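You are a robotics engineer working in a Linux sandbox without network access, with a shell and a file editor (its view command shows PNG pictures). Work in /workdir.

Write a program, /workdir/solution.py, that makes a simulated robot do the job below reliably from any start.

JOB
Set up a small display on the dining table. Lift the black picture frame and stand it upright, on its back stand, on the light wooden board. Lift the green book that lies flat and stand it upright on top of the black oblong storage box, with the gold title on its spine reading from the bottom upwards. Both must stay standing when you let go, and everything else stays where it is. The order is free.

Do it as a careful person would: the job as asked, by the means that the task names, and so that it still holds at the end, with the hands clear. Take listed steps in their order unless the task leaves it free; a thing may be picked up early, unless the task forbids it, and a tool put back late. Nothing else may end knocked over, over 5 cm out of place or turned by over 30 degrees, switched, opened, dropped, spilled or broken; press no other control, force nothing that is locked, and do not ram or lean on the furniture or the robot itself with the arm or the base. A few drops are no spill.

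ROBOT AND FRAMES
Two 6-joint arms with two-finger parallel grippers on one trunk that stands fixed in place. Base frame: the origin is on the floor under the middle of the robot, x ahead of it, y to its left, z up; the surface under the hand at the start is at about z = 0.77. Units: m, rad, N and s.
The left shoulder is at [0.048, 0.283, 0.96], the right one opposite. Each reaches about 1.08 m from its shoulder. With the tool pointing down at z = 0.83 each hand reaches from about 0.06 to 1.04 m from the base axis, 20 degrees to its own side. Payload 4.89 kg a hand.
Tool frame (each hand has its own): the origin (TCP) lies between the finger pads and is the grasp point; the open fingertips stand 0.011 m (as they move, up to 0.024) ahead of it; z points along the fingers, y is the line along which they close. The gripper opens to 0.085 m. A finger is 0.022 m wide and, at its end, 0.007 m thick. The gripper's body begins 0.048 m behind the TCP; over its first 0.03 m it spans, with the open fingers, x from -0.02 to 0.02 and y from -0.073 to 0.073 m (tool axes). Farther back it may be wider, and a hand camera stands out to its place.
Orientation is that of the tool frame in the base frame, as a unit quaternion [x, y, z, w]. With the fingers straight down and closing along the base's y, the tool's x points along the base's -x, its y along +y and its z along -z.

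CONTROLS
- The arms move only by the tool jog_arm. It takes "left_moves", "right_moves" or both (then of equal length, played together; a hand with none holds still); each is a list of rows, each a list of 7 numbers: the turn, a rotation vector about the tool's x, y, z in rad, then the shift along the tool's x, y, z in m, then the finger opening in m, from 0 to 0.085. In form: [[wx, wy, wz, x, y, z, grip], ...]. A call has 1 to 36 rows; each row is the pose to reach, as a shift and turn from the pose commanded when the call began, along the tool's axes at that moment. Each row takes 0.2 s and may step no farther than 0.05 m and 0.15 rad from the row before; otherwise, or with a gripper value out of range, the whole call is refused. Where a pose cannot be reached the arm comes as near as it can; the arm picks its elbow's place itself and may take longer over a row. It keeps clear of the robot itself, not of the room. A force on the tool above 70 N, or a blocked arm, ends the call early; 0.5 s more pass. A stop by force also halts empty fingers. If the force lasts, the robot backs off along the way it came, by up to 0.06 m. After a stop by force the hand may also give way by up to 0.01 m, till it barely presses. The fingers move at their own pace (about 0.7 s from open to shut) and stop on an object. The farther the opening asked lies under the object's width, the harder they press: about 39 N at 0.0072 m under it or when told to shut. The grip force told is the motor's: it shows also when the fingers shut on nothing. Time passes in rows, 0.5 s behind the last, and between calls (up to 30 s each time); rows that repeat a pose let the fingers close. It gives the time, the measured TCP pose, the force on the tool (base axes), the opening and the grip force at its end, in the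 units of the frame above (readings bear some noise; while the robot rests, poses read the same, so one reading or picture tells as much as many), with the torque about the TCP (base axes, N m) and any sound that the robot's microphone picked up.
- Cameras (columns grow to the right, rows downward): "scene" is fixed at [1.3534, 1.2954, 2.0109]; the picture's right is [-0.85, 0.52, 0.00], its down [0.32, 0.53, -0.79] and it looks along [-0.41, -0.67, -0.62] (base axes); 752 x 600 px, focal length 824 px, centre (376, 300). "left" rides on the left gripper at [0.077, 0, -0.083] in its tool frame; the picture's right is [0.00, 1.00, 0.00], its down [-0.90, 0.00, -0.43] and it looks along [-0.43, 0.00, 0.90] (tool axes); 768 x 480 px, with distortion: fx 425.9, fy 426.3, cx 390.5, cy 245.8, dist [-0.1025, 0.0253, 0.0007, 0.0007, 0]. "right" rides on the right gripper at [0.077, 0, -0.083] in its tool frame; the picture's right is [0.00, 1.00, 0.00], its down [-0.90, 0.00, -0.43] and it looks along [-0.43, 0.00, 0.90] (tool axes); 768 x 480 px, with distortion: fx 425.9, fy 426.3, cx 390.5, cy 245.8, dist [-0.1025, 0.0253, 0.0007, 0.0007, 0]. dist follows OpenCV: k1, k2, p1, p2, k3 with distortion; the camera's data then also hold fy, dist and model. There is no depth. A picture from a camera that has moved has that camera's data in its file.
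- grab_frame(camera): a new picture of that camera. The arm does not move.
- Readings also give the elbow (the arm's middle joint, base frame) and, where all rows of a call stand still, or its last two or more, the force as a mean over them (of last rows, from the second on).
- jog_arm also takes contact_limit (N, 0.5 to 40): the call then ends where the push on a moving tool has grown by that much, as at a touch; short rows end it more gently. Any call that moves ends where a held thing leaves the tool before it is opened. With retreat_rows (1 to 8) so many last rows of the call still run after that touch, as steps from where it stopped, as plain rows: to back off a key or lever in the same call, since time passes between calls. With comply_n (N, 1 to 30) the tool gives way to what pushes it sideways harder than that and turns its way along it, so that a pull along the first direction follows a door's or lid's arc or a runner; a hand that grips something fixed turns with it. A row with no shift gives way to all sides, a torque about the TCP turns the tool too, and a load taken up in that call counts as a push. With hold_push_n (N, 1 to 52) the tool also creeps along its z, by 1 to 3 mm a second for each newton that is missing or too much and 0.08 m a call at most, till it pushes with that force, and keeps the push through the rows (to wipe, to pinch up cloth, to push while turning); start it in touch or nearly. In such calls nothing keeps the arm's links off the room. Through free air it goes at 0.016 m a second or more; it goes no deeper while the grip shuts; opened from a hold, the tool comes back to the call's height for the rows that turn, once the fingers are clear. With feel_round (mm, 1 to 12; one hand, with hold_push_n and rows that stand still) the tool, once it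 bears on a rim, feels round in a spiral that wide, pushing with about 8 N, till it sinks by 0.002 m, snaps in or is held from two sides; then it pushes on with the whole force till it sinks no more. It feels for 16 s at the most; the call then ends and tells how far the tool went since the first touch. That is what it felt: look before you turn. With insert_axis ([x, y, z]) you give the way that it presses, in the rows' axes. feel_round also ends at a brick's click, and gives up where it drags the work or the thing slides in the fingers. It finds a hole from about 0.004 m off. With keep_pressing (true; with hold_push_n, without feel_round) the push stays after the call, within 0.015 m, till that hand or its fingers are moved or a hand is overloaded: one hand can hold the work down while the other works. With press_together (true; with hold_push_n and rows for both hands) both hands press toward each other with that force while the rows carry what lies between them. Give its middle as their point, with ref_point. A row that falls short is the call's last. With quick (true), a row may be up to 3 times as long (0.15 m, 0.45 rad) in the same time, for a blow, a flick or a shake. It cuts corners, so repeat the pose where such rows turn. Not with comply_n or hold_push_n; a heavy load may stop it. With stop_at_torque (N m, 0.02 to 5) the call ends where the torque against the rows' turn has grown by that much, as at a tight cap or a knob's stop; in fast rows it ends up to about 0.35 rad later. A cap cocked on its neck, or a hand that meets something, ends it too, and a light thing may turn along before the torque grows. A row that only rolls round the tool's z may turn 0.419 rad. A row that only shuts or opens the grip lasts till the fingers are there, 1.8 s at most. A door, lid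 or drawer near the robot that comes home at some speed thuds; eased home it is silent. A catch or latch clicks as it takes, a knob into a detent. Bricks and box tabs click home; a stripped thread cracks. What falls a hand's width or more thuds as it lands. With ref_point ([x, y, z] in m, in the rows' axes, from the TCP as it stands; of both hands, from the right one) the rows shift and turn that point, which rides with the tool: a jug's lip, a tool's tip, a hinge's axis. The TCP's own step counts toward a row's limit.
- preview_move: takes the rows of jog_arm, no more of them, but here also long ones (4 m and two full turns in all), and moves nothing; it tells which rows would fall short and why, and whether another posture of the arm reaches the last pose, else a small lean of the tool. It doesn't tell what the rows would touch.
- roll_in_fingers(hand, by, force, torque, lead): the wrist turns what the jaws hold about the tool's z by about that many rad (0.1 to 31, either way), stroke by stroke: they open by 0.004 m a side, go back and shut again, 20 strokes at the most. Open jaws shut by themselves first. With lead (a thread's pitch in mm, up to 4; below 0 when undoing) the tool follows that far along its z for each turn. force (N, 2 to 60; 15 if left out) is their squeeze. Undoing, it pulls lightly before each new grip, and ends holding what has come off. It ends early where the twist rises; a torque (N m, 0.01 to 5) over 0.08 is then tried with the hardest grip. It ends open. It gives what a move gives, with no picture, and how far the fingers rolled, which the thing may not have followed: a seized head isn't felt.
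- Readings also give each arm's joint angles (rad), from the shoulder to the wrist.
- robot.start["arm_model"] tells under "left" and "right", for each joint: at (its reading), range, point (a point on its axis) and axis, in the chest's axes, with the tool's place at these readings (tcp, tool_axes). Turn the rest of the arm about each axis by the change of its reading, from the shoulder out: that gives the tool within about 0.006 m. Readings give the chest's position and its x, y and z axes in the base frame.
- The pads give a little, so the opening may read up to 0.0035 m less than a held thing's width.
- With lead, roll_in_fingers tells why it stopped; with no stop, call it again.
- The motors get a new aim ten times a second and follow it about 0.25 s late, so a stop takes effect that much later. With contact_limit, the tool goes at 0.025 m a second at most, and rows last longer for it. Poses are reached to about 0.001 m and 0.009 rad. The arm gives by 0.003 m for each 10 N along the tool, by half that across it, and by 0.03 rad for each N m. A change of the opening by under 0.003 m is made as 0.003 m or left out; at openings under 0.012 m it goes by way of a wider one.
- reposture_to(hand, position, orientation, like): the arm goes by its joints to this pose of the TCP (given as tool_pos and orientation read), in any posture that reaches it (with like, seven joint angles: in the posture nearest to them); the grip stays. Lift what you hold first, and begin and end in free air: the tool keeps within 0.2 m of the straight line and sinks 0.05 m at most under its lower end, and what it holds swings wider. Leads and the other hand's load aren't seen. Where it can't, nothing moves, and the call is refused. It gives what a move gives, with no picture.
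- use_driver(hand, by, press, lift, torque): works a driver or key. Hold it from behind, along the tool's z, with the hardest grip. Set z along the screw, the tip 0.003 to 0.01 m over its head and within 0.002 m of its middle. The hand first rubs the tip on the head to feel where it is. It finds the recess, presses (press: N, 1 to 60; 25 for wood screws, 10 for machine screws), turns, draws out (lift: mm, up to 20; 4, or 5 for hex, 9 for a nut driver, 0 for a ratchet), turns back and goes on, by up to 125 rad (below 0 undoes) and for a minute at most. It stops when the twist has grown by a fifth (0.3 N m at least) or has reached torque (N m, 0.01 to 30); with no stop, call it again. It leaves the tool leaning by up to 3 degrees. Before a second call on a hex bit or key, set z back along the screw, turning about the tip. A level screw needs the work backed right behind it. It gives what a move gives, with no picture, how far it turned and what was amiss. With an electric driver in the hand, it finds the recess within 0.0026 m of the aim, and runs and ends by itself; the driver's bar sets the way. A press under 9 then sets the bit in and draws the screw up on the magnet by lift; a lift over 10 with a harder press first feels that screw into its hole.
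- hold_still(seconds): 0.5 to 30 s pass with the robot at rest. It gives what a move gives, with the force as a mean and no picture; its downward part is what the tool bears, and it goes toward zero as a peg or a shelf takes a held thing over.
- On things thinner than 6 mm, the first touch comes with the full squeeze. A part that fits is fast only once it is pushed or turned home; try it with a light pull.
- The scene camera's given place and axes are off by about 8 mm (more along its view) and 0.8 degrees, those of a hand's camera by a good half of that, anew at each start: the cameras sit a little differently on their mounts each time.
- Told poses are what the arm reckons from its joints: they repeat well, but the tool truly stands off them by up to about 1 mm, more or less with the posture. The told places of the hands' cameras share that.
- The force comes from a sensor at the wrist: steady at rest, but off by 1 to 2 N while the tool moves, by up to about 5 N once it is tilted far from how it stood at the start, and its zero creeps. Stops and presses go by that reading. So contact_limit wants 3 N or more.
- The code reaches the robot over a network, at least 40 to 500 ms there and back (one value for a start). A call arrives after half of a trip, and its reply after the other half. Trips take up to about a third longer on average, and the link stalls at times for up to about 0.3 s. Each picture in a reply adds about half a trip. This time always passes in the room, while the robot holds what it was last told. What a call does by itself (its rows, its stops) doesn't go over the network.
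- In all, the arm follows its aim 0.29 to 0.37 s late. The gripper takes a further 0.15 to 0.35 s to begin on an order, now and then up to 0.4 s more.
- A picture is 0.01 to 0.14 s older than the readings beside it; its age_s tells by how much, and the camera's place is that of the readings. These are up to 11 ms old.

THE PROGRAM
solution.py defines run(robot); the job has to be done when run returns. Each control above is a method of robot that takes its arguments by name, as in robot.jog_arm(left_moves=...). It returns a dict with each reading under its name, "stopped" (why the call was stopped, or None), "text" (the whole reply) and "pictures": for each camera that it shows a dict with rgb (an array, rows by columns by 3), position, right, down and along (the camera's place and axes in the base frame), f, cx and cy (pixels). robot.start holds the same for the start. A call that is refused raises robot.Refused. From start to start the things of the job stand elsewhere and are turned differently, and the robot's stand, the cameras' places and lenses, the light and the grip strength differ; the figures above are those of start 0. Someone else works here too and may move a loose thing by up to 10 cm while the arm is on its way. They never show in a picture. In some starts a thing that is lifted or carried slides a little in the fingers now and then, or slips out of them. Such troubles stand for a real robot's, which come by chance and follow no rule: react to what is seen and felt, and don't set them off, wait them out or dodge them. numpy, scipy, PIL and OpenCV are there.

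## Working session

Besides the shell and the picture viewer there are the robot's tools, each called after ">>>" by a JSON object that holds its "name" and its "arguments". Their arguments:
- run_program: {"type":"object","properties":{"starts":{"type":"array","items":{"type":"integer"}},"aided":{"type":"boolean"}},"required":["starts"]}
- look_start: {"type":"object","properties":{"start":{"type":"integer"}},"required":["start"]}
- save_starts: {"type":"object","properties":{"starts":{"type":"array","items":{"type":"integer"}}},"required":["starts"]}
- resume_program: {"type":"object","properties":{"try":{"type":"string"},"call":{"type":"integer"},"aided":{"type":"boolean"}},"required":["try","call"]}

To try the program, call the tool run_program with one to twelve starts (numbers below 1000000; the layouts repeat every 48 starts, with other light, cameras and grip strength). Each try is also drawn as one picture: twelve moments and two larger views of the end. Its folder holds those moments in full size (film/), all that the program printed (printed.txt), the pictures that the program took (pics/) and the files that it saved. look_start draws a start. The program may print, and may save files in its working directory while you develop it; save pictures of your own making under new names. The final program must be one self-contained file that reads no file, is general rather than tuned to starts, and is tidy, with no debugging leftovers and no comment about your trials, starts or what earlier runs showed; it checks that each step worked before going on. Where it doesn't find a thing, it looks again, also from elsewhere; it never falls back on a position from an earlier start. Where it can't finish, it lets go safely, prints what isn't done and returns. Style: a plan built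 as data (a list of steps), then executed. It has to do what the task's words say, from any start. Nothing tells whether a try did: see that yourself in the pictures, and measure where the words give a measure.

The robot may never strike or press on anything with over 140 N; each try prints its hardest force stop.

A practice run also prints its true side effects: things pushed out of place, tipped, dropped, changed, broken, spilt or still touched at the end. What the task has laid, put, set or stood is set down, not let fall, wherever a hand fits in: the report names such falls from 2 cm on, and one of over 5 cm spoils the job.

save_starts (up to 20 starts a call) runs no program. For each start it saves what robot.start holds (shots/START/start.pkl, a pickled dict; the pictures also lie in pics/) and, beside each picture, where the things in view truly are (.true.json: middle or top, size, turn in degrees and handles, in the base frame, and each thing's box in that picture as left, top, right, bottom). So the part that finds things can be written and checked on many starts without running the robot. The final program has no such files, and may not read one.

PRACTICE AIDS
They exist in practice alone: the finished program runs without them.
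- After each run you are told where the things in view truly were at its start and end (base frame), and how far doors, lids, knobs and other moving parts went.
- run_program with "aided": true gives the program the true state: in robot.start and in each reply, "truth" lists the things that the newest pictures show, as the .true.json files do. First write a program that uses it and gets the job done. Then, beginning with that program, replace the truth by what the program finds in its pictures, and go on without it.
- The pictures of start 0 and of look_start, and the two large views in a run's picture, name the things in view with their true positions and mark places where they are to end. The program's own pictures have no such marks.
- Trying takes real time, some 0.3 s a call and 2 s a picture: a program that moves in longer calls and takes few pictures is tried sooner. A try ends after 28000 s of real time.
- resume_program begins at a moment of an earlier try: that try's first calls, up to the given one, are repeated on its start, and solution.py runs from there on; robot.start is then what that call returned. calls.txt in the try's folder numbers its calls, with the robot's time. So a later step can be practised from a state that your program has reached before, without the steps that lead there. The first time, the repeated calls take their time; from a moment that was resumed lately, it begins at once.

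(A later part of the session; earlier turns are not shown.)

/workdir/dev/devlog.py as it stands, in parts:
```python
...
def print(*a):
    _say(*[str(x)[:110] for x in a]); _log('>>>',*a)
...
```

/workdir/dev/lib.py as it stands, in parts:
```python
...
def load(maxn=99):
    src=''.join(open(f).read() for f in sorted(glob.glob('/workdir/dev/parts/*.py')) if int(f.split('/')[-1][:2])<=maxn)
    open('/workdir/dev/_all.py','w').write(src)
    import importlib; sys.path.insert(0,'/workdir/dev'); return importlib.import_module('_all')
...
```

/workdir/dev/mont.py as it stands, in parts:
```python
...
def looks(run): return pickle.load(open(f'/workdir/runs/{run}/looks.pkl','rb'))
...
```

```bash
cd /workdir/dev/parts; cat 60_sight.py
```

```text
# ---------------------------------------------------------------- finding the things

CAMERAS = ("scene", "left", "right")
CAMERA_DOUBT = np.array([[0.006] * 3 + [0.01] * 3] + [[0.003] * 3 + [0.005] * 3] * 2).ravel()
CAMERA_DRIFT = np.array([[0.0001] * 6] + [[0.0004] * 6] * 2).ravel()

# The ways in which each thing is looked for, in this order.
UPRIGHT = shift(UP * TABLE_Z)
FLAT = pose([[0, 0, -1], [1, 0, 0], [0, -1, 0]], (BOOK_HEIGHT / 2, 0, TABLE_Z + BOOK_THICK / 2))
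RESTS = {"book": [raised(FLAT, CANISTER_TOP), raised(UPRIGHT, BOX_TOP), raised(FLAT, BOX_TOP), FLAT, UPRIGHT],
         "frame": [UPRIGHT, raised(UPRIGHT, BOARD_TOP)], "box": [UPRIGHT], "board": [UPRIGHT]}
# A frame that has slipped from the hand may stand with one side on the board.
LEANS = {"frame": [turn(axis, sign * angle, UP * FRAME_HEIGHT / 2)
                   for axis, angle in ((X, 0.15), (Y, 0.08)) for sign in (1, -1)]}

# A thing's supposed pose, and how far it may be off: shifts along and turns about the axes of the anchor.
Guess = namedtuple("Guess", "place anchor doubt")


class Fit(namedtuple("Fit", "place visible support")):
    """A fitted pose; of its outline so many points are in view, and so many lie on edges."""

    def merit(self):
        return self.support - 0.3 * self.visible

    def holds(self, points, share):
        return self.visible >= points and self.support >= share * self.visible


def nudge(amounts):
    return pose(Rotation.from_rotvec(amounts[3:]).as_matrix(), amounts[:3])


def leverage(anchor, points, normals):
    """How far points move along their normals for each shift along and turn about the anchor's axes."""
    return np.hstack([normals @ anchor[:3, :3], np.cross(points - anchor[:3, 3], normals) @ anchor[:3, :3]])


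def resting(name, place, slack=0.02):
    """Guess for a thing that rests on a known level."""
    return Guess(place, shift(middle(name, place)), np.array([slack, slack, 0.0005, 0.001, 0.001, 6 * slack]))


def loose(name, place):
    """Guess for a thing that may also lean a little, or rest on another."""
    return Guess(place, shift(middle(name, place)), np.array([0.02, 0.02, 0.005, 0.03, 0.03, 0.12]))


def stencil(name, rest):
    """Points of a resting thing and round it, with the colour and the weight by which each speaks for it."""
    if name == "frame":
        bars = [(x, 0, z) for x in np.linspace(-0.125, 0.125, 7) for z in (0.02, 0.31)]
        bars += [(x, 0, z) for x in (-0.125, 0.125) for z in (0.08, 0.165, 0.25)]
        pane = [(x, 0, z) for x in (-0.08, 0, 0.08) for z in (0.08, 0.165, 0.25)]
        beside = [(x, 0, z) for x in (-0.175, 0.175) for z in (0.02, 0.08, 0.165, 0.25, 0.31)]
        beside += [(x, 0, 0.37) for x in np.linspace(-0.125, 0.125, 5)]
        groups = [(apply(rest, bars), BLACK, 0.7), (apply(rest, pane), PALE, 0.3), (apply(rest, beside), BLACK, -0.4)]
    else:
        body = corners(name, rest)
        low, high, colour = body.min(0), body.max(0), LOOKS[name][0].colour
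        levels = [high[2]] if high[2] - low[2] < 0.05 else [low[2] + 0.02, high[2]]
        groups = []
        for margin, weight in ((-0.012, 1), (0.022, -0.6)):
            xs, ys = (np.linspace(low[axis] - margin, high[axis] + margin, 6) for axis in (0, 1))
            rim = [(x, y, z) for x in xs for y in ys for z in levels if x in xs[[0, -1]] or y in ys[[0, -1]]]
            groups.append((np.array(rim), colour, weight))
    return [(point, colour, weight / len(points)) for points, colour, weight in groups for point in points]


class Sight:
    """Finds things in the three cameras' pictures, and learns meanwhile how the cameras truly sit."""

    def __init__(self):
        self.views = []
        self.mounts, self.covariance = np.zeros(len(CAMERA_DOUBT)), np.diag(CAMERA_DOUBT ** 2)

    def show(self, pictures, spheres):
        self.views = [View(pictures[camera], spheres) for camera in CAMERAS]
        self.covariance = self.covariance + np.diag(CAMERA_DRIFT ** 2)
        self._mount(self.mounts)

    def _mount(self, mounts):
        for view, amounts in zip(self.views, mounts.reshape(-1, 6)):
            view.pose = view.told @ nudge(amounts)

    def candidates(self, name, rest, others, count=4):
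        """The poses, a rest shifted over the table and turned, at which the colours best suit a thing."""
        cell, pad = 0.01, 25
        xs, ys = np.arange(0.25 - pad * cell, 1.3 + pad * cell, cell), np.arange(-0.7 - pad * cell, 0.6 + pad * cell, cell)
        ground, marks, layers = np.array(list(itertools.product(xs, ys, [0]))), stencil(name, rest), {}
        for height in {round(point[2], 3) for point, _, _ in marks}:
            points, total, weight = ground + height * UP, 0.1, 0.4
            for view in self.views:
                seen = view.sees(points, others)[:, None]
                total, weight = total + seen * sample(view.colours, view.project(points)[0]), weight + seen
            layers[height] = np.moveaxis((total / weight).reshape(len(xs), len(ys), -1), 2, 0).astype(np.float32)
        yaws = np.radians(np.arange(0, 180, 5))
        scores = np.zeros((len(yaws), len(xs) - 2 * pad, len(ys) - 2 * pad), np.float32)
        for score, yaw in zip(scores, yaws):
            cells = np.round(apply(turn(UP, yaw), [point for point, _, _ in marks])[:, :2] / cell).astype(int) + pad
            for (i, j), (point, colour, weight) in zip(cells, marks):
                score += weight * layers[round(point[2], 3)][colour, i:i + len(score), j:j + score.shape[1]]
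        found, best = [], scores.max()
        while len(found) < count and scores.max() > max(0.15, 0.6 * best):
            k, i, j = np.unravel_index(scores.argmax(), scores.shape)
            found.append(standing(xs[i + pad], ys[j + pad], 0, yaws[k]) @ rest)
            scores[np.arange(k - 4, k + 5) % len(yaws), max(i - 5, 0):i + 6, max(j - 5, 0):j + 6] = 0
        return found

    def fit(self, guesses, others, learn=False):
        """Shift the guessed things, and the cameras on their mounts, till the outlines lie on the pictures' edges."""
        size = len(self.mounts)
        prior = block_diag(np.linalg.inv(self.covariance), *[np.diag(guess.doubt ** -2.0) for guess in guesses.values()])
        state = mean = np.concatenate([self.mounts, np.zeros(6 * len(guesses))])
        for reach in (9, 6, 4, 2.5, 1.5, 1.5):
            self._mount(state[:size])
            places = {name: guess.anchor @ nudge(amounts) @ inverse(guess.anchor) @ guess.place
                      for (name, guess), amounts in zip(guesses.items(), state[size:].reshape(-1, 6))}
            slopes, offsets, strengths, fits = [], [], [], {}
            for number, (name, guess) in enumerate(guesses.items()):
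                around = {other: place for other, place in {**others, **places}.items() if other != name}
                visible = support = 0
                for camera, view in enumerate(self.views):
                    points, normals, colours = view.outline(name, places[name], around)
                    offset, strength, scale = view.edges(points, normals, colours, reach)
                    slope = np.zeros((len(points), len(state)))
                    slope[:, 6 * camera:6 * camera + 6] = -leverage(view.pose, points, normals)
                    slope[:, size + 6 * number:size + 6 * number + 6] = leverage(guess.anchor, points, normals)
                    # An edge is good to about a pixel, and the shapes to half a millimetre.
                    error = np.hypot(1, 0.0005 * scale)
                    slopes.append(slope * (scale / error)[:, None])
                    offsets.append(offset / error)
                    strengths.append(strength)
                    visible += len(points)
                    support += (np.minimum(2 * strength, 1) * (np.abs(offset) < 1.8 * error)).sum()
                fits[name] = Fit(places[name], visible, support)
            slopes, offsets, strengths = np.vstack(slopes), np.concatenate(offsets), np.concatenate(strengths)
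            change = np.zeros(len(state))
            for tolerance in (reach, 0.6 * reach, 0.4 * reach, 0.4 * reach):
                # Neighbouring points err alike, so each counts for only a share.
                weights = 0.15 * strengths / (1 + ((offsets - slopes @ change) / max(tolerance, 1)) ** 2) ** 2
                information = prior + slopes.T @ (weights[:, None] * slopes)
                change = np.linalg.solve(information, slopes.T @ (weights * offsets) + prior @ (mean - state))
            state = state + change
        if learn:
            self.mounts, self.covariance = state[:size], np.linalg.inv(information)[:size, :size]
        self._mount(self.mounts)
        return fits


class Scene:
    """Where the things were last seen, and how a held one sits in the hand (grip: the tool's pose in its frame)."""

    def __init__(self, rig):
        self.rig, self.sight = rig, Sight()
        self.places, self.seen = {}, set()
        self.held = self.hand = self.grip = None

    def hold(self, name, hand, grip):
        self.held, self.hand, self.grip = name, hand, grip

    def release(self):
        if self.held:
            self.places[self.held] = self.rig.tool(self.hand) @ inverse(self.grip)
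        self.hold(None, None, None)

    def look(self, pictures=None):
        self.sight.show(pictures or self.rig.pictures(CAMERAS), self.rig.all_spheres())
        if self.held:
            self.places[self.held] = self.rig.tool(self.hand) @ inverse(self.grip)
        guesses = {}
        for name in RESTS:
            if guess := self._in_hand(name) if name == self.held else self._at_rest(name):
                guesses[name], self.places[name] = guess, guess.place
        self.seen = set(guesses)
        if guesses:
            for name, fit in self.sight.fit(guesses, self.places, learn=True).items():
                self.places[name] = fit.place
        if self.held:
            self.grip = inverse(self.places[self.held]) @ self.rig.tool(self.hand)
        if self.held != "book" and "book" in guesses:
            if abs(underside("book", self.places["book"]) - TABLE_Z - CANISTER_TOP) < 0.005:
                self.places["canister"] = standing(*middle("book", self.places["book"])[:2], TABLE_Z, 0)

    def _fit(self, name, guess):
        return self.sight.fit({name: guess}, self.places)[name]

    def _in_hand(self, name):
        """A held thing may have slid or swivelled between the pads, but hardly moved any other way."""
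        tool, doubt = self.rig.tool(self.hand), np.array([0.01, 0.001, 0.02, 0.03, 0.1, 0.015])
        fits = [self._fit(name, Guess(raised(self.places[name], -slide), tool, doubt)) for slide in (0, 0.018, 0.036)]
        best = max(fits, key=Fit.merit)
        return Guess(best.place, tool, doubt) if best.holds(40, 0.45) else None

    def _at_rest(self, name):
        """A thing is where it was if its outline still suits well there; else the whole table is searched for it."""
        known, fits = self.places.get(name), []
        level = None if known is None else settled(name, known, self.places)
        if known is not None:
            guess = loose(name, known) if level is None else resting(name, level)
            fits = [fit for fit in [self._facing(name, guess, 8)] if fit.holds(30, 0.45)]
        if not any(fit.holds(30, 0.75) for fit in fits):
            others = {other: place for other, place in self.places.items() if other != name}
            places = [place for rest in RESTS[name] for place in self.sight.candidates(name, rest, others)]
            guesses = [resting(name, place) for place in places if settled(name, place, others) is not None]
            if known is not None and level is None:
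                guesses += [loose(name, place @ lean) for place in places for lean in LEANS.get(name, ())]
            fits += [fit for fit in (self._facing(name, guess, 0) for guess in guesses) if fit.holds(60, 0.6)]
        if not fits:
            return None
        place = max(fits, key=Fit.merit).place
        if known is not None:
            place = min(lookalikes(name, place), key=lambda alike: gap(alike, known)[1])
        level = settled(name, place, self.places)
        return loose(name, place) if level is None else resting(name, level)

    def _facing(self, name, guess, habit):
        """The fit from a guess. The frame is also tried facing about, which has to win by more than the habit."""
        fit = self._fit(name, guess)
        if name == "frame":
            about = self._fit(name, guess._replace(place=half_turned(name, fit.place, UP)))
            return about if about.merit() > fit.merit() + habit else fit
        return fit
```

```bash
cd /workdir/dev/parts; cat 50_view.py; cat ../devlog.py
```

```text
# ---------------------------------------------------------------- pictures

BLACK, GREEN, TAN, PALE = range(4)
# The mix of log red, green and blue that rises where a picture passes on to each colour.
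CUES = np.array([(-1.5, 0, 1), (-1.5, 1.5, 0), (-1, 2.6, -1), (-0.3, 0.8, 0)], np.float32)
# What else may show at an edge of each colour: between the book's green covers lie its pale pages.
OR_ELSE = np.array([BLACK, PALE, TAN, PALE])

# What a camera sees of each thing.
Part = namedtuple("Part", "block rounding colour")
PANE = block((-0.106, -0.0035, 0.039), (0.106, 0.009, 0.291))
PANEL = SHAPES["frame"][0].corners()[[0, -1]]
LOOKS = {
    "frame": [Part(block(PANEL[0], (0.145, 0.011, 0.039)), 0.0035, BLACK),
              Part(block((-0.145, -0.011, 0.291), PANEL[1]), 0.0035, BLACK),
              Part(block(PANEL[0], (-0.106, 0.011, FRAME_HEIGHT)), 0.0035, BLACK),
              Part(block((0.106, -0.011, 0), PANEL[1]), 0.0035, BLACK),
              Part(PANE, 0, PALE), Part(SHAPES["frame"][1], 0.001, BLACK)],
    "book": [Part(SHAPES["book"][0], 0.001, GREEN)],
    "board": [Part(SHAPES["board"][0], 0.004, TAN)],
    "box": [Part(SHAPES["box"][0], 0.01, BLACK)],
}


def edges_of(part, spacing=0.012):
    """Points along a part's twelve edges, each with the normals of the two faces that meet there."""
    half, rows = part.block.half - part.rounding, []
    for axis, signs in itertools.product(range(3), itertools.product((-1, 1), repeat=2)):
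        first, second = np.delete(np.eye(3), axis, 0) * np.array(signs)[:, None]
        count = int(2 * half[axis] / spacing)
        rows += [((first + second) * half + np.eye(3)[axis] * (i - (count - 1) / 2) * spacing, first, second)
                 for i in range(count)]
    points, first, second = np.swapaxes(rows, 0, 1)
    return apply(part.block.pose, points), first, second


EDGES = {name: [edges_of(part) for part in parts] for name, parts in LOOKS.items()}


def entry(solid, eye, points):
    """How far along each ray from the eye (0) to a point (1) a block is met; infinite where it is missed."""
    origin, rays = (eye - solid.pose[:3, 3]) @ solid.pose[:3, :3], (points - eye) @ solid.pose[:3, :3] + 1e-12
    ends = (-solid.half - origin) / rays, (solid.half - origin) / rays
    enters, leaves = np.minimum(*ends).max(-1), np.maximum(*ends).min(-1)
    return np.where((enters < leaves) & (leaves > 0), enters, np.inf)


def ramp(value, low, high):
    return np.clip((value - low) / (high - low), 0, 1)


def sample(image, pixels):
    """An image's values at pixels (..., 2)."""
    flat = np.zeros((pixels.size // 2048 + 1, 1024, 2), np.float32)
    flat.reshape(-1)[:pixels.size] = pixels.ravel()
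    values = cv2.remap(image, flat, None, cv2.INTER_LINEAR, borderMode=cv2.BORDER_REPLICATE)
    return values.reshape((-1,) + image.shape[2:])[:pixels.size // 2].reshape(pixels.shape[:-1] + image.shape[2:])


class View:
    """One picture with its camera's lens and pose, and the spheres (centres, radii) of the arms that may hide things."""

    def __init__(self, picture, spheres):
        self.spheres = spheres
        self.told = self.pose = camera_pose(picture)
        self.focal = np.array([picture["f"], picture.get("fy", picture["f"])])
        self.centre = np.array([picture["cx"], picture["cy"]])
        self.distortion = picture.get("dist", np.zeros(5))
        self.rgb = picture["rgb"]
        logs = np.log(cv2.GaussianBlur(self.rgb.astype(np.float32), (0, 0), 0.8) + 12)
        self.cues = logs @ CUES.T
        light, red, yellow = logs[..., 1], logs[..., 0] - logs[..., 1], logs[..., 1] - logs[..., 2]
        green = ramp(0.5 * yellow - red, 0.08, 0.25)
        self.colours = np.stack([
            ramp(self.cues[..., BLACK], -2.85, -2.35) * (1 - green), green,
            ramp(yellow - 0.8 * red, -0.06, 0.04) * ramp(light, 4.2, 4.8) * ramp(yellow, -0.03, 0.1) * (1 - green),
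            ramp(-red, -0.25, -0.1) * ramp(light, 3.9, 4.7) * (1 - green)], -1)

    @property
    def eye(self):
        return self.pose[:3, 3]

    def project(self, points):
        """Pixels of points, and whether they lie in the picture."""
        local = (points - self.eye) @ self.pose[:3, :3]
        flat = np.clip(local[..., :2] / np.maximum(local[..., 2:], 1e-3), -1.5, 1.5)
        k1, k2, p1, p2, k3 = self.distortion
        r2, tangential = (flat ** 2).sum(-1, keepdims=True), np.array([p2, p1])
        bent = flat * (1 + r2 * (k1 + r2 * (k2 + r2 * k3)) + 2 * (flat @ tangential)[..., None]) + r2 * tangential
        pixels = bent * self.focal + self.centre
        inside = (pixels > 4).all(-1) & (pixels < np.array(self.rgb.shape[1::-1]) - 5).all(-1)
        return pixels, inside & (local[..., 2] > 0.03)

    def sees(self, points, world):
        """Whether points lie in the picture, and behind neither an arm nor one of the things."""
        rays, centres, radii = points - self.eye, self.spheres[0] - self.eye, self.spheres[1]
        length, squares = np.linalg.norm(rays, axis=-1), (centres ** 2).sum(1)
        ahead = (squares > (radii + 0.004) ** 2) & (centres @ self.pose[:3, 2] > 0)
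        along = unit(rays) @ centres[ahead].T
        crossed = (along > np.sqrt(squares[ahead] - radii[ahead] ** 2)) & (along < length[:, None])
        clear = self.project(points)[1] & ~crossed.any(1)
        for solid in solids(world, ("canister",)):
            clear &= entry(solid, self.eye, points) > 1 - 0.003 / length
        return clear

    def outline(self, name, place, others):
        """Where a thing's outline should show: points (base frame), their outward normals and the colours inside."""
        eye, found = apply(inverse(place), self.eye)[0], []
        for part, (points, first, second) in zip(LOOKS[name], EDGES[name]):
            facing = [((eye - points) * face).sum(1, keepdims=True) for face in (first, second)]
            rim = (facing[0] * facing[1] < 0)[:, 0]
            normals = unit(first * np.abs(facing[1]) + second * np.abs(facing[0]))[rim]
            points = points[rim] + part.rounding * normals
            shows = np.ones(len(points), bool)
            for beside in LOOKS[name]:
                if beside.colour != part.colour:
                    shows &= entry(beside.block, eye, points - 0.0005 * normals) > 0.999
                elif beside is not part:
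                    shows &= np.isinf(entry(beside.block, eye, points + 0.003 * normals))
            found.append((points[shows], normals[shows], np.full(shows.sum(), part.colour)))
        points, normals, colours = (np.concatenate(column) for column in zip(*found))
        points, normals = apply(place, points), normals @ place[:3, :3].T
        shows = self.sees(points, others)
        return points[shows], normals[shows], colours[shows]

    def edges(self, points, normals, colours, reach):
        """For points of an outline: pixels outward to the best edge near each, its strength, and pixels a metre."""
        pixels = self.project(points)[0]
        outward = (self.project(points + 1e-4 * normals)[0] - pixels) / 1e-4
        scale, outward = np.linalg.norm(outward, axis=1), unit(outward)
        offsets = np.arange(-np.ceil(2.5 * reach) - 3, np.ceil(2.5 * reach) + 4)
        taps = (pixels[:, None, None] + offsets[:, None, None] * outward[:, None, None]
                + np.array([-2, 0, 2])[:, None] * (outward[:, ::-1] * (1, -1))[:, None, None])
        rows = np.arange(len(points))
        profile = sample(self.cues, taps).mean(2)
        step = (profile[:, :-4] + profile[:, 1:-3] - profile[:, 3:-1] - profile[:, 4:]) / 2
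        step = np.maximum(step[rows, :, colours], 0.7 * step[rows, :, OR_ELSE[colours]])
        before, peak, after, offsets = step[:, :-2], step[:, 1:-1], step[:, 2:], offsets[3:-3]
        strength = ramp(peak, 0.08, 0.4) * ((peak >= before) & (peak > after))
        best = (strength * np.exp(-0.5 * (offsets / reach) ** 2) * (1 + 0.3 * np.minimum(peak, 1))).argmax(1)
        before, peak, after = before[rows, best], peak[rows, best], after[rows, best]
        fine = 0.5 * (after - before) / np.maximum(2 * peak - before - after, 1e-6)
        return offsets[best] + np.clip(fine, -0.5, 0.5), strength[rows, best], scale

    def title_sense(self, book):
        """+1 or -1 as a title on the book's +x face reads along or against its z; 0 if none can be read there."""
        across, along = np.meshgrid(np.linspace(-0.016, 0.016, 65), np.linspace(0.025, 0.175, 301), indexing="ij")
        pixels, inside = self.project(apply(book, np.stack([np.full_like(along, 0.075), across, along], -1)))
        if not inside.all() or sample(self.colours, pixels)[10:-10, :, GREEN].mean() < 0.25:
            return 0
        ink = cv2.GaussianBlur(np.log(sample(self.rgb.astype(np.float32), pixels)[..., 0] + 12), (0, 0), 0.8)
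        strokes = np.abs(ink[:, 2:] - ink[:, :-2]).mean(1)
        strokes -= strokes.min()
        # More letters rise above the band of the small ones than hang below it.
        first, last = np.flatnonzero(strokes >= 0.6 * strokes.max())[[0, -1]]
        above, below = strokes[max(first - 9, 0):max(first - 2, 0)].sum(), strokes[last + 3:last + 10].sum()
        if strokes.max() < 0.06 or max(above, below) < 1.25 * min(above, below):
            return 0
        return 1 if above > below else -1


# ======== dev logging
import pickle as _pk, time as _t, sys as _sys
np.set_printoptions(precision=3,suppress=True,linewidth=200)
_say=print
def _log(*a): _say(*a,file=open('log.txt','a'))
def print(*a):
    _say(*[str(x)[:110] for x in a]); _log('>>>',*a)
_L=[]; _T={}; _tag=['start']; _prev={}
def _world(T):
    W={}
    for n,t in T.items():
        a=np.radians(t['yaw'])
        if n=='standing picture': W['frame']=(np.array(t['centre']),t['yaw'],t.get('tilt'))
        if n=='board': W['board']=(np.array(t['top'])-(0,0,0.01),t['yaw'],t.get('tilt'))
        if n=='black storage box': W['box']=(np.array(t['centre']),t['yaw'],t.get('tilt'))
        if n=='book': W['book']=(np.array(t['centre']),t['yaw'],t.get('tilt'))
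    return W
def _pictures(self,cameras):
    out={}; _T.clear()
    for c in cameras:
        rep=self.robot.grab_frame(camera=c); out[c]=rep['pictures'][c]
        for t in rep.get('truth',[]): _T[t['name']]=t
    _L.append(dict(tag=_tag[0],pictures={c:dict(p,rgb=cv2.imencode('.png',p['rgb'])[1]) for c,p in out.items()},truth=dict(_T),reading={k:v for k,v in self.reading.items() if k not in('pictures','truth','text')}))
    return out
Rig.pictures=_pictures
_look=Scene.look
def look(self,pictures=None):
    before=dict(self.places); g=self.grip; t=_t.process_time(); _look(self,pictures); out=''
    W=_world(_T)
    for n in RESTS:
        if n not in self.places: out+=' %s ?'%n; continue
        mine=apply(self.places[n],(0,0.05,0.165))[0] if n=='frame' else middle(n,self.places[n])
        out+=' %s%s'%(n,'' if n in self.seen else '(UNSEEN)')
        if n in W:
            e=(mine-W[n][0])*1000; out+=str(np.round(e).astype(int))
            if np.abs(e).max()>12: out+='WRONG%s'%(W[n],); _say('WRONG',_tag[0],n,np.round(e))
            if n in _prev and n!=self.held and np.linalg.norm(_prev[n]-W[n][0])>0.01: out+='MOVED%s'%np.round((W[n][0]-_prev[n])*1000); _say('MOVED',_tag[0],n,np.round((W[n][0]-_prev[n])*1000))
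            _prev[n]=W[n][0]
        else: out+=str(mine)
    if self.held: out+=' grip %s'%self.grip[:3,3]
    if _L and pictures is None: _L[-1].update(before=before,places=dict(self.places),held=self.held,hand=self.hand,grip=g,mounts=self.sight.mounts,cov=self.sight.covariance)
    _log('  look %.1f cpu %.1f'%(self.rig.reading['clock'],_t.process_time()-t),out)
Scene.look=look
_jog=Rig._jog
def jog(self,hand,tools,openings=None,**o):
    st=_jog(self,hand,tools,openings,**o); l=self.reading
    _log('    jog',hand,len(tools),o or '',l['clock'],'p',np.array(l[hand+'_tool_pos']),'q',self.joints(hand).round(2),'F',l[hand+'_force'],'w',l[hand+'_gripper_width'],(st or '')[:70],'SOUND' if 'thud' in l['text'] else '')
    return st
Rig._jog=jog
def _wrap(f):
    def g(self,task,*a):
        _tag[0]=task.thing+' '+f.__name__; _log(_tag[0]); r=f(self,task,*a)
        if f.__name__=='reach_for': _log('  pick',self.pick.key,self.pick.narrow)
        if f.__name__=='set_down': _say(task.thing,self.pick.key,'slid %.0f'%(1000*(self.scene.grip[2,3]-self.pick.grip[2,3])),'t %.0f'%self.rig.reading['clock'])
        return r
    return g
PLAN=[(t,[_wrap(s) for s in steps]) for t,steps in PLAN]
_run=run
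def run(robot):
    try: _run(robot)
    finally: _pk.dump(_L,open('looks.pkl','wb'))
```

```bash
cd /workdir; ls runs; cat dev/summ.py; for d in runs/0{09,10,11}_*; do if grep -q slipped $d/log.txt; then echo == $d; grep -n -B12 -A4 -m1 "slipped" $d/log.txt | cut -c1-260; fi; done
```

```text
003_start5
004_start23
004_start29
005_start0
005_start10
005_start21
005_start24
006_start5
007_start0
007_start1
007_start11
007_start12
007_start13
007_start2
007_start3
007_start4
007_start6
007_start7
007_start8
007_start9
008_start0
008_start21
008_start4
008_start9
009_start0
009_start21
009_start4
009_start9
010_start1
010_start10
010_start11
010_start12
010_start13
010_start14
010_start2
010_start3
010_start5
010_start6
010_start7
010_start8
011_start15
011_start16
011_start17
011_start18
011_start19
011_start20
011_start22
011_start23
011_start24
011_start25
011_start26
011_start27
012_start22
013_start22
import json,glob,pickle,numpy as np
from PIL import Image
ids=sorted(int(p.split('/')[1]) for p in glob.glob('shots/*'))
for i in ids:
    T={}
    for c in ['scene','left','right']:
        for t in json.load(open(f'shots/{i}/pics/000_{c}.true.json'))['things']: T[t['name']]=t
    s=pickle.load(open(f'shots/{i}/start.pkl','rb'))
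    print(i, s['left_tool_pos'],s['right_tool_pos'],s['chest position'],s['pictures']['scene']['position'])
    for n,t in T.items():
        if n!='board': print('    ',n,t.get('centre'),t['size'],t['yaw'],t.get('tilt'),t.get('foot_top_z'))
for k in range(0,len(ids),6):
    W=Image.new('RGB',(752*3,600*2))
    for j,i in enumerate(ids[k:k+6]):
        W.paste(Image.open(f'shots/{i}/pics/000_scene.png'),(752*(j%3),600*(j//3)))
    W.save(f'dev/sheet{k//6}.png')
== runs/009_start4
19-    jog right 7  60.5 p [0.812 0.023 1.139] q [ 0.5   0.91  0.41  1.61  2.01 -2.18] F [-1.7, 1.6, 0.2] w 0.0853  
20-  look 60.5 cpu 0.6  book[ 2 -1  0] frame[ 2 -1  0] box[2 1 0] board[ 2 -1  0]
21-  pick (-30, 1, 0) None
22-frame grasp
23-    jog right 10 {'contact_limit': 6} 67.4 p [0.842 0.005 1.08 ] q [ 0.46  0.92  0.54  1.76  2.   -2.2 ] F [-1.5, 1.6, 0.7] w 0.0853  
24-  look 67.4 cpu 0.6  book[ 1 -1  0] frame[ 2 -1  0] box[2 0 0] board[ 1 -1  0]
25-    jog right 8  73.6 p [0.842 0.005 1.08 ] q [ 0.46  0.92  0.54  1.77  2.   -2.2 ] F [-1.8, 1.7, 0.0] w 0.022  
26-frame lift
27-    jog right 8  76.3 p [0.844 0.007 1.128] q [ 0.46  1.01  0.25  1.55  2.   -2.21] F [-1.4, 1.6, -7.2] w 0.022  
28-  look 76.3 cpu 0.7  book[ 1 -1  0] frame[ 2 -1  2] box[2 0 0] board[ 1 -1  0] grip [0.001 0.    0.308]
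29-frame carry
30-    jog right 13  81.8 p [ 0.772 -0.066  1.128] q [ 0.42  0.59  1.    1.91  1.99 -2.25] F [-1.1, 1.9, -0.2] w 0.0 stopped in row 10 (right hand): the held thing left the tool; the comm 
31:>>> frame: the frame slipped from the fingers
32-    jog right 10  86.8 p [ 0.772 -0.066  1.128] q [ 0.42  0.59  1.    1.91  1.99 -2.25] F [-1.1, 1.7, -0.2] w 0.0848  
33-    jog right 10  89.9 p [ 0.693 -0.068  1.213] q [ 0.46  0.42  1.04  1.76  2.   -2.2 ] F [-1.1, 1.8, -0.5] w 0.0848  
34-  look 89.9 cpu 8.6  book[ 1 -1  0] frame[ 2 -1  0]MOVED[-26. -38. -49.] box[3 0 0] board[ 1 -2  0]
35-frame watch
== runs/010_start14
32-    jog right 7  62.0 p [ 0.913 -0.15   1.145] q [0.08 0.99 0.18 1.42 1.28 2.31] F [-0.2, -0.4, -0.4] w 0.0852  
33-  look 62.0 cpu 1.1  book[0 0 0] frame[3 1 0] box[2 1 0] board[3 0 0]
34-  pick (-22, 1, 0) None
35-frame grasp
36-    jog right 10 {'contact_limit': 6} 67.5 p [ 0.929 -0.128  1.079] q [0.1  0.99 0.37 1.62 1.29 2.34] F [-0.1, -0.5, -0.2] w 0.0852  
37-  look 67.5 cpu 0.6  book[0 0 0] frame[3 1 0] box[2 1 0] board[3 0 0]
38-    jog right 8  72.1 p [ 0.928 -0.127  1.079] q [0.1  0.97 0.4  1.64 1.28 2.34] F [-1.7, 1.6, 0.0] w 0.0221  
39-frame lift
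40-    jog right 11  75.0 p [ 0.911 -0.131  1.129] q [0.1  0.94 0.32 1.53 1.3  2.34] F [-0.2, -0.5, -7.5] w 0.0221  
41-  look 75.0 cpu 0.7  book[0 0 0] frame[2 1 0] box[2 1 0] board[3 0 0] grip [-0.001 -0.001  0.309]
42-frame carry
43-    jog right 12  78.2 p [ 0.845 -0.147  1.129] q [0.09 0.65 0.84 1.75 1.28 2.33] F [0.0, -0.3, -0.7] w 0.0 stopped in row 7 (right hand): the held thing left the tool; the comma 
44:>>> frame: the frame slipped from the fingers
45-    jog right 10  82.9 p [ 0.844 -0.146  1.13 ] q [0.09 0.65 0.84 1.76 1.28 2.33] F [0.0, -0.7, -0.9] w 0.0852  
46-    jog right 10  85.6 p [ 0.78  -0.186  1.215] q [0.04 0.47 0.92 1.63 1.27 2.28] F [0.3, -0.1, -1.5] w 0.0852  
47-  look 85.6 cpu 6.6  book[ 1 -1  0] frame[3 0 0]MOVED[-21.  -4. -50.] box[2 1 0] board[ 3 -1  0]
48-frame watch
== runs/010_start2
9-  look 17.4 cpu 0.6  book[2 2 0] frame[1 1 0] box[3 1 0] board[-2  1  0]
10-    jog right 7  20.6 p [ 0.849 -0.182  1.159] q [0.12 0.78 0.49 1.44 1.53 1.36] F [0.3, 0.1, 0.5] w 0.0852  
11-  look 20.6 cpu 0.7  book[2 2 0] frame[1 1 0] box[3 1 0] board[-1  4  0]
12-  pick (0, 1, 10) 0.04200000000000001
13-frame grasp
14-    jog right 11 {'contact_limit': 6} 25.9 p [ 0.857 -0.181  1.079] q [0.12 0.75 0.74 1.66 1.54 1.37] F [0.5, 0.9, 0.4] w 0.0852  
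15-  look 25.9 cpu 0.8  book[2 2 0] frame[1 0 0] box[3 1 0] board[-1  4  0]
16-    jog right 6  30.0 p [ 0.857 -0.181  1.079] q [0.12 0.75 0.74 1.66 1.54 1.37] F [0.4, 0.9, 0.4] w 0.0424  
17-    jog right 5  31.7 p [ 0.831 -0.189  1.078] q [0.12 0.72 0.77 1.58 1.55 1.37] F [0.9, 0.8, 0.7] w 0.0424  
18-    jog right 8  35.0 p [ 0.831 -0.189  1.079] q [0.12 0.72 0.76 1.58 1.55 1.37] F [0.8, 1.2, 0.1] w 0.022  
19-frame lift
20-    jog right 10  37.5 p [ 0.819 -0.191  1.129] q [0.12 0.8  0.47 1.28 1.57 1.37] F [0.6, 0.6, -0.2] w 0.0 stopped in row 10 (right hand): the held thing left the tool; the comm 
21:>>> frame: the frame slipped from the fingers
22-    jog right 10  42.2 p [ 0.819 -0.191  1.129] q [0.12 0.8  0.47 1.28 1.57 1.37] F [1.0, 0.6, 0.3] w 0.0852  
23-    jog right 10  44.9 p [ 0.771 -0.206  1.182] q [0.11 0.65 0.59 1.25 1.57 1.36] F [0.6, 0.8, 0.1] w 0.0852  
24-  look 44.9 cpu 7.0  book[2 2 0] frame[1 0 0]MOVED[-37. -10.   0.] box[3 1 0] board[-1  3  0]
25-frame watch
== runs/011_start17
12-  pick (-37, 1, 10) 0.04200000000000001
13-frame grasp
14-    jog right 10 {'contact_limit': 6} 32.3 p [ 1.038 -0.355  1.079] q [-0.18  1.04  0.41  1.97  1.14  2.23] F [1.3, -0.4, -1.6] w 0.0853  
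15-  look 32.3 cpu 2.3  book[-3  0  0] frame[ 0 -1  0] box[-1  2  0] board[-1 -3  0]
16-    jog right 6  39.0 p [ 1.038 -0.355  1.079] q [-0.18  1.04  0.41  1.97  1.14  2.23] F [1.3, -0.5, -1.5] w 0.042  
17-    jog right 5  40.9 p [ 1.019 -0.335  1.079] q [-0.17  0.99  0.5   1.95  1.1   2.26] F [1.9, -0.7, -1.9] w 0.0423  
18-    jog right 8  44.4 p [ 1.019 -0.335  1.079] q [-0.17  0.99  0.5   1.95  1.1   2.26] F [2.4, -0.6, -1.9] w 0.022  
19-frame lift
20-    jog right 11  47.6 p [ 0.998 -0.358  1.128] q [-0.21  0.96  0.4   1.75  1.04  2.24] F [2.0, -0.7, -8.9] w 0.022  
21-  look 47.6 cpu 1.4  book[-3  1  0] frame[0 0 0] box[-2  0  0] board[-1 -3  0] grip [0.001 0.    0.31 ]
22-frame carry
23-    jog right 12  52.2 p [ 0.937 -0.333  1.131] q [-0.2   0.72  0.84  1.96  1.04  2.26] F [1.9, -0.4, -1.6] w 0.0 stopped in row 7 (right hand): the held thing left the tool; the comma 
24:>>> frame: the frame slipped from the fingers
25-    jog right 10  57.0 p [ 0.937 -0.333  1.131] q [-0.2   0.72  0.84  1.95  1.04  2.26] F [2.0, -0.5, -1.6] w 0.0847  
26-    jog right 10  59.9 p [ 0.85  -0.376  1.216] q [-0.28  0.47  1.01  1.82  1.01  2.17] F [2.1, -0.4, -1.8] w 0.0847  
27-  look 59.9 cpu 5.5  book[-3  0  0] frame(UNSEEN)[  95 -177  156]WRONG(array([ 0.88 , -0.19 ,  0.831]), -141.0, 90)MOVED[-155.  202. -153.] box[-3 -4  0] board[-1 -3  0]
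28-frame watch
== runs/011_start22
10-    jog right 7  20.5 p [ 0.924 -0.352  1.147] q [-0.12  0.91  0.3   1.42  1.41 -0.65] F [-0.8, 0.3, 0.4] w 0.0853  
11-  look 20.5 cpu 1.0  book[-1 -1  0] frame[ 0 -4  0] box[ 2 -4  0] board[ 1 -3  0]
12-  pick (15, 1, 0) None
13-frame grasp
14-    jog right 10 {'contact_limit': 6} 25.9 p [ 0.94  -0.345  1.079] q [-0.11  0.9   0.5   1.61  1.41 -0.65] F [-0.3, -0.1, 0.2] w 0.0853  
15-  look 25.9 cpu 1.1  book[-1 -1  0] frame[ 0 -4  0] box[ 2 -4  0] board[ 1 -3  0]
16-    jog right 8  31.1 p [ 0.94  -0.345  1.079] q [-0.11  0.9   0.5   1.61  1.41 -0.65] F [-0.5, 0.3, 0.2] w 0.0221  
17-frame lift
18-    jog right 11  34.1 p [ 0.921 -0.346  1.129] q [-0.11  0.87  0.43  1.5   1.42 -0.65] F [-0.3, 0.0, -7.0] w 0.0221  
19-  look 34.1 cpu 1.1  book[ 0 -1  0] frame[ 0 -3  2] box[ 2 -4  0] board[ 1 -3  0] grip [-0.008  0.001  0.315]
20-frame carry
21-    jog right 12  38.7 p [ 0.79  -0.29   1.135] q [-0.06  0.44  1.13  1.78  1.42 -0.59] F [-0.3, -0.1, 0.1] w 0.0068 stopped in row 12 (right hand): the held thing left the tool; the comm 
22:>>> frame: the frame slipped from the fingers
23-    jog right 10  42.0 p [ 0.79  -0.29   1.135] q [-0.06  0.44  1.13  1.78  1.42 -0.59] F [-0.1, -0.2, 0.2] w 0.0853  
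24-    jog right 9  44.6 p [ 0.725 -0.309  1.22 ] q [-0.09  0.28  1.13  1.62  1.41 -0.63] F [-0.5, 0.0, -0.1] w 0.0853  
25-  look 44.6 cpu 5.2  book[ 0 -1  0] frame(UNSEEN)[-169  198  154]WRONG(array([ 0.941, -0.442,  0.831]), 33.0, 90)MOVED[  40. -143. -145.] box[ 2 -4  0] board[ 1 -3  0]
26-frame watch
```

```bash
cd /workdir/dev; cat lib.py | head -30; cat mkexp.py; cat exp4.py; cat t2.py; cat > com.py <<'E'
import pickle,glob,numpy as np
from scipy.spatial.transform import Rotation as R
for d in sorted(glob.glob('../runs/01[01]_*')):
    try: L=pickle.load(open(d+'/looks.pkl','rb'))
    except Exception: continue
    for a,b in zip(L,L[1:]):
        if a['tag']=='frame grasp' and b['tag']=='frame lift' and b.get('held'):
            t=np.array(b['reading']['right_wrist_torque'])-a['reading']['right_wrist_torque']
            f=np.array(b['reading']['right_force'])-a['reading']['right_force']
            P=b['places']['frame']
            print(d,np.round(t@P[:3,:3],3),np.round(f@P[:3,:3],1),np.round(P[2,:3],3))
E
python com.py
```

```text
import sys,pickle,glob,json,time
import numpy as np
np.set_printoptions(precision=3,suppress=True,linewidth=170)
def load(maxn=99):
    src=''.join(open(f).read() for f in sorted(glob.glob('/workdir/dev/parts/*.py')) if int(f.split('/')[-1][:2])<=maxn)
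    open('/workdir/dev/_all.py','w').write(src)
    import importlib; sys.path.insert(0,'/workdir/dev'); return importlib.import_module('_all')
def truth(i):
    T={}
    for c in ['scene','left','right']:
        for t in json.load(open(f'/workdir/shots/{i}/pics/000_{c}.true.json'))['things']: T[t['name']]=t
    return T
def world_of(m,T):
    W={}
    for n,t in T.items():
        a=np.radians(t['yaw'])
        if n=='standing picture': W['frame']=m.standing(*t['centre'][:2],t['foot_top_z'][0],a)@m.shift((0,-0.05,0))
        if n=='board': W['board']=m.standing(*t['top'][:2],0.77,a)
        if n=='black storage box': W['box']=m.standing(*t['centre'][:2],0.77,a)
        if n=='tea canister': W['canister']=m.standing(*t['centre'][:2],0.77,0)
        if n=='book':
            if t['tilt']>45: W['book']=m.shift(t['centre'])@m.pose(np.array([[0,0,-1],[1,0,0],[0,-1,0.]]))@m.shift((0,0,-0.1))
            else: W['book']=m.shift(t['centre'])@m.turn(m.UP,a+np.pi/2)@m.shift((0,0,-0.1))
    return W
class FakeRobot:
    def __init__(s,i): s.start=pickle.load(open(f'/workdir/shots/{i}/start.pkl','rb'))
def setq(m,rig,h,q):
    from scipy.spatial.transform import Rotation
    T=rig.arms[h].tool(q); rig.reading=dict(rig.reading); rig.reading[h+'_joint angles']=np.insert(q,2,0); rig.reading[h+'_tool_pos']=T[:3,3]; rig.reading[h+'_orientation']=Rotation.from_matrix(T[:3,:3]).as_quat()
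import pickle,sys
s=pickle.load(open('/workdir/shots/22/start.pkl','rb'))
d={'arm_model':s['arm_model'],'chest position':s['chest position']}
src=''.join(open(f'/workdir/dev/parts/{n}').read() for n in ('10_geometry.py','15_things.py','20_arm.py','30_rig.py'))
open('/workdir/solution.py','w').write(src+'\nMODEL=%r\n'%pickle.dumps(d).hex()+open(sys.argv[1]).read())

def run(robot):
    np.set_printoptions(precision=3,suppress=True,linewidth=200)
    rig=Rig.__new__(Rig); rig.robot=robot; rig.reading=robot.start
    import pickle
    s0=pickle.loads(bytes.fromhex(MODEL))
    rig.arms={h:Arm(h,s0) for h in OTHER}; rig.opening={'left':0.0,'right':OPEN}
    arm=rig.arms['left']; q0=rig.joints('left'); print(q0, rig.reading['clock'])
    def book():
        for t in robot.grab_frame(camera='scene')['truth']:
            if t['name']=='book': return apply(inverse(rig.tool('left')),t['centre'])[0]
    print(book())
    for k,q5 in enumerate((0.4,-0.4,0.2,-0.2,0.46,-0.46)):
        q=rig.joints('left').copy(); q[4]=q5; T=arm.tool(q); t0=rig.reading['clock']
        try:
            rig.reading=robot.reposture_to(hand='left',position=T[:3,3].tolist(),orientation=Rotation.from_matrix(T[:3,:3]).as_quat().tolist(),like=np.insert(q,2,0).tolist())
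            print(q5,rig.joints('left'),'%.1f'%(rig.reading['clock']-t0),rig.reading['stopped'],book())
            if k==0: print(rig.reading['text'][:300])
        except robot.Refused as e: print(q5,'refused',str(e)[:250])
import sys; sys.path.insert(0,'/workdir/dev')
from lib import *
m=load(40)
for i in range(36):
    rig=m.Rig(FakeRobot(i)); W=world_of(m,truth(i))
    setq(m,rig,'left',np.array([-0.46,-0.3,1.0,.75,1.28,-1.35]))
    P=m.FramePlanner(rig,W,'right','frame'); t=time.time(); p=P.pick(None,(0,10,18)); out=''
    if p is None:
        c=P.corner_pick()
        if c:
            way=P.drawing(P.arm.tool(c.enter[-1]),c.grip); F=P.arm.tool(way[-1])@m.inverse(c.grip); out='draw %s %.2f'%(c.key,m.gap(F,W['frame'])[0]); W['frame']=F; P=m.FramePlanner(rig,W,'right','frame')
        p=P.pick()
    if p is None: print(i,'none',out,time.time()-t); continue
    tool=P.arm.tool((p.enter if p.tip is None else p.tip)[-1]); lift=P.lift(tool,p.grip); way,goal=P.carry(P.arm.tool(lift[-1]),p.grip)
    F=tool@m.inverse(p.grip); L=P.arm.tool(lift)@m.inverse(p.grip); tilted=[m.underside('frame',f)-0.77 for f in L if f[2,2]<0.999]
    print(i,out,p.key,'tilt %.0f'%np.degrees(np.arccos(min(1,F[2,2]))),'drift %.2f'%np.hypot(*(L[-1]-L[0])[:2,3]),'tilted up to %.3f'%max(tilted+[0]),'q3min %.2f'%min(way[:,2].min(),p.enter[:,2].min()),len(way),'zmax %.2f'%P.arm.tool(way)[:,2,3].max(),'%.1fs'%(time.time()-t))
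../runs/010_start1 [-0.018 -0.076 -0.03 ] [-0.6 -0.1 -7.1] [0.003 0.003 1.   ]
../runs/010_start10 [-0.082 -0.026 -0.06 ] [ 0.5  0.7 -8.1] [ 0.005 -0.004  1.   ]
../runs/010_start11 [-0.088 -0.073  0.02 ] [ 0.1  0.4 -8.3] [ 0.005 -0.004  1.   ]
../runs/010_start12 [-0.072  0.024 -0.03 ] [-0.3  0.1 -7.3] [0.001 0.01  1.   ]
../runs/010_start12 [-0.04  -0.044 -0.031] [-0.4  0.2 -7.1] [-0.01  -0.008  1.   ]
../runs/010_start13 [-0.002 -0.08  -0.01 ] [-0.4 -0.4 -8. ] [0.001 0.005 1.   ]
../runs/010_start14 [ 0.005  0.028 -0.05 ] [-0.1 -0.2 -7.4] [-0.006  0.003  1.   ]
../runs/010_start14 [-0.038  0.035 -0.02 ] [-0.  -0.1 -7.3] [0.012 0.009 1.   ]
../runs/010_start14 [-0.124  0.071 -0.031] [ 0.4  0.3 -7.9] [0.004 0.016 1.   ]
../runs/010_start2 [ 0.057 -0.02  -0.03 ] [-0.2 -0.7 -7.3] [-0.002  0.01   1.   ]
../runs/010_start3 [ 0.115 -0.037 -0.049] [-0.2 -1.2 -7.8] [-0.005  0.01   1.   ]
../runs/010_start5 [ 0.075 -0.049 -0.01 ] [-0.4 -0.9 -7.5] [0.005 0.006 1.   ]
../runs/010_start6 [-0.022  0.003 -0.05 ] [-0.2 -0.6 -8. ] [0.007 0.007 1.   ]
../runs/010_start7 [-0.012 -0.048 -0.01 ] [-0.5  0.1 -7.6] [-0.003 -0.006  1.   ]
../runs/010_start8 [ 0.003 -0.022 -0.04 ] [-0.3  0.5 -9.3] [-0.002 -0.008  1.   ]
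../runs/011_start15 [ 0.03   0.011 -0.02 ] [ 0.1 -0.7 -6.5] [0.001 0.002 1.   ]
../runs/011_start15 [-0.037 -0.062 -0.01 ] [-0.5  0.1 -7.5] [-0.001 -0.005  1.   ]
../runs/011_start16 [-0.053  0.024 -0.02 ] [ 0.4  0.3 -7.7] [-0.    -0.005  1.   ]
../runs/011_start16 [ 0.05   0.096 -0.02 ] [ 1.  -0.5 -8.2] [ 0.002 -0.001  1.   ]
../runs/011_start17 [-0.162  0.011  0.061] [-0.3  0.7 -7.3] [0.004 0.006 1.   ]
../runs/011_start18 [-0.013  0.148 -0.001] [ 0.4 -0.3 -8. ] [0.001 0.008 1.   ]
../runs/011_start19 [-0.053  0.019  0.01 ] [ 0.1  0.2 -7.2] [-0.009 -0.001  1.   ]
../runs/011_start20 [-0.128  0.036 -0.03 ] [ 0.2  0.7 -8.1] [0.003 0.002 1.   ]
../runs/011_start22 [-0.026  0.052 -0.05 ] [ 0.1  0.1 -7.2] [-0.008 -0.007  1.   ]
../runs/011_start23 [ 0.041  0.072 -0.02 ] [ 0.3 -0.5 -7.8] [ 0.01  -0.009  1.   ]
../runs/011_start24 [ 0.045  0.022 -0.07 ] [ 0.2  0.5 -8.8] [0.003 0.007 1.   ]
../runs/011_start25 [-0.035 -0.009 -0.04 ] [-0.2  0.  -7.7] [ 0.009 -0.009  1.   ]
../runs/011_start26 [ 0.036  0.003 -0.   ] [ 0.1 -0.3 -7.7] [0.002 0.001 1.   ]
../runs/011_start27 [-0.047 -0.02  -0.04 ] [ 0.4  0.2 -7.3] [-0.007 -0.005  1.   ]
```

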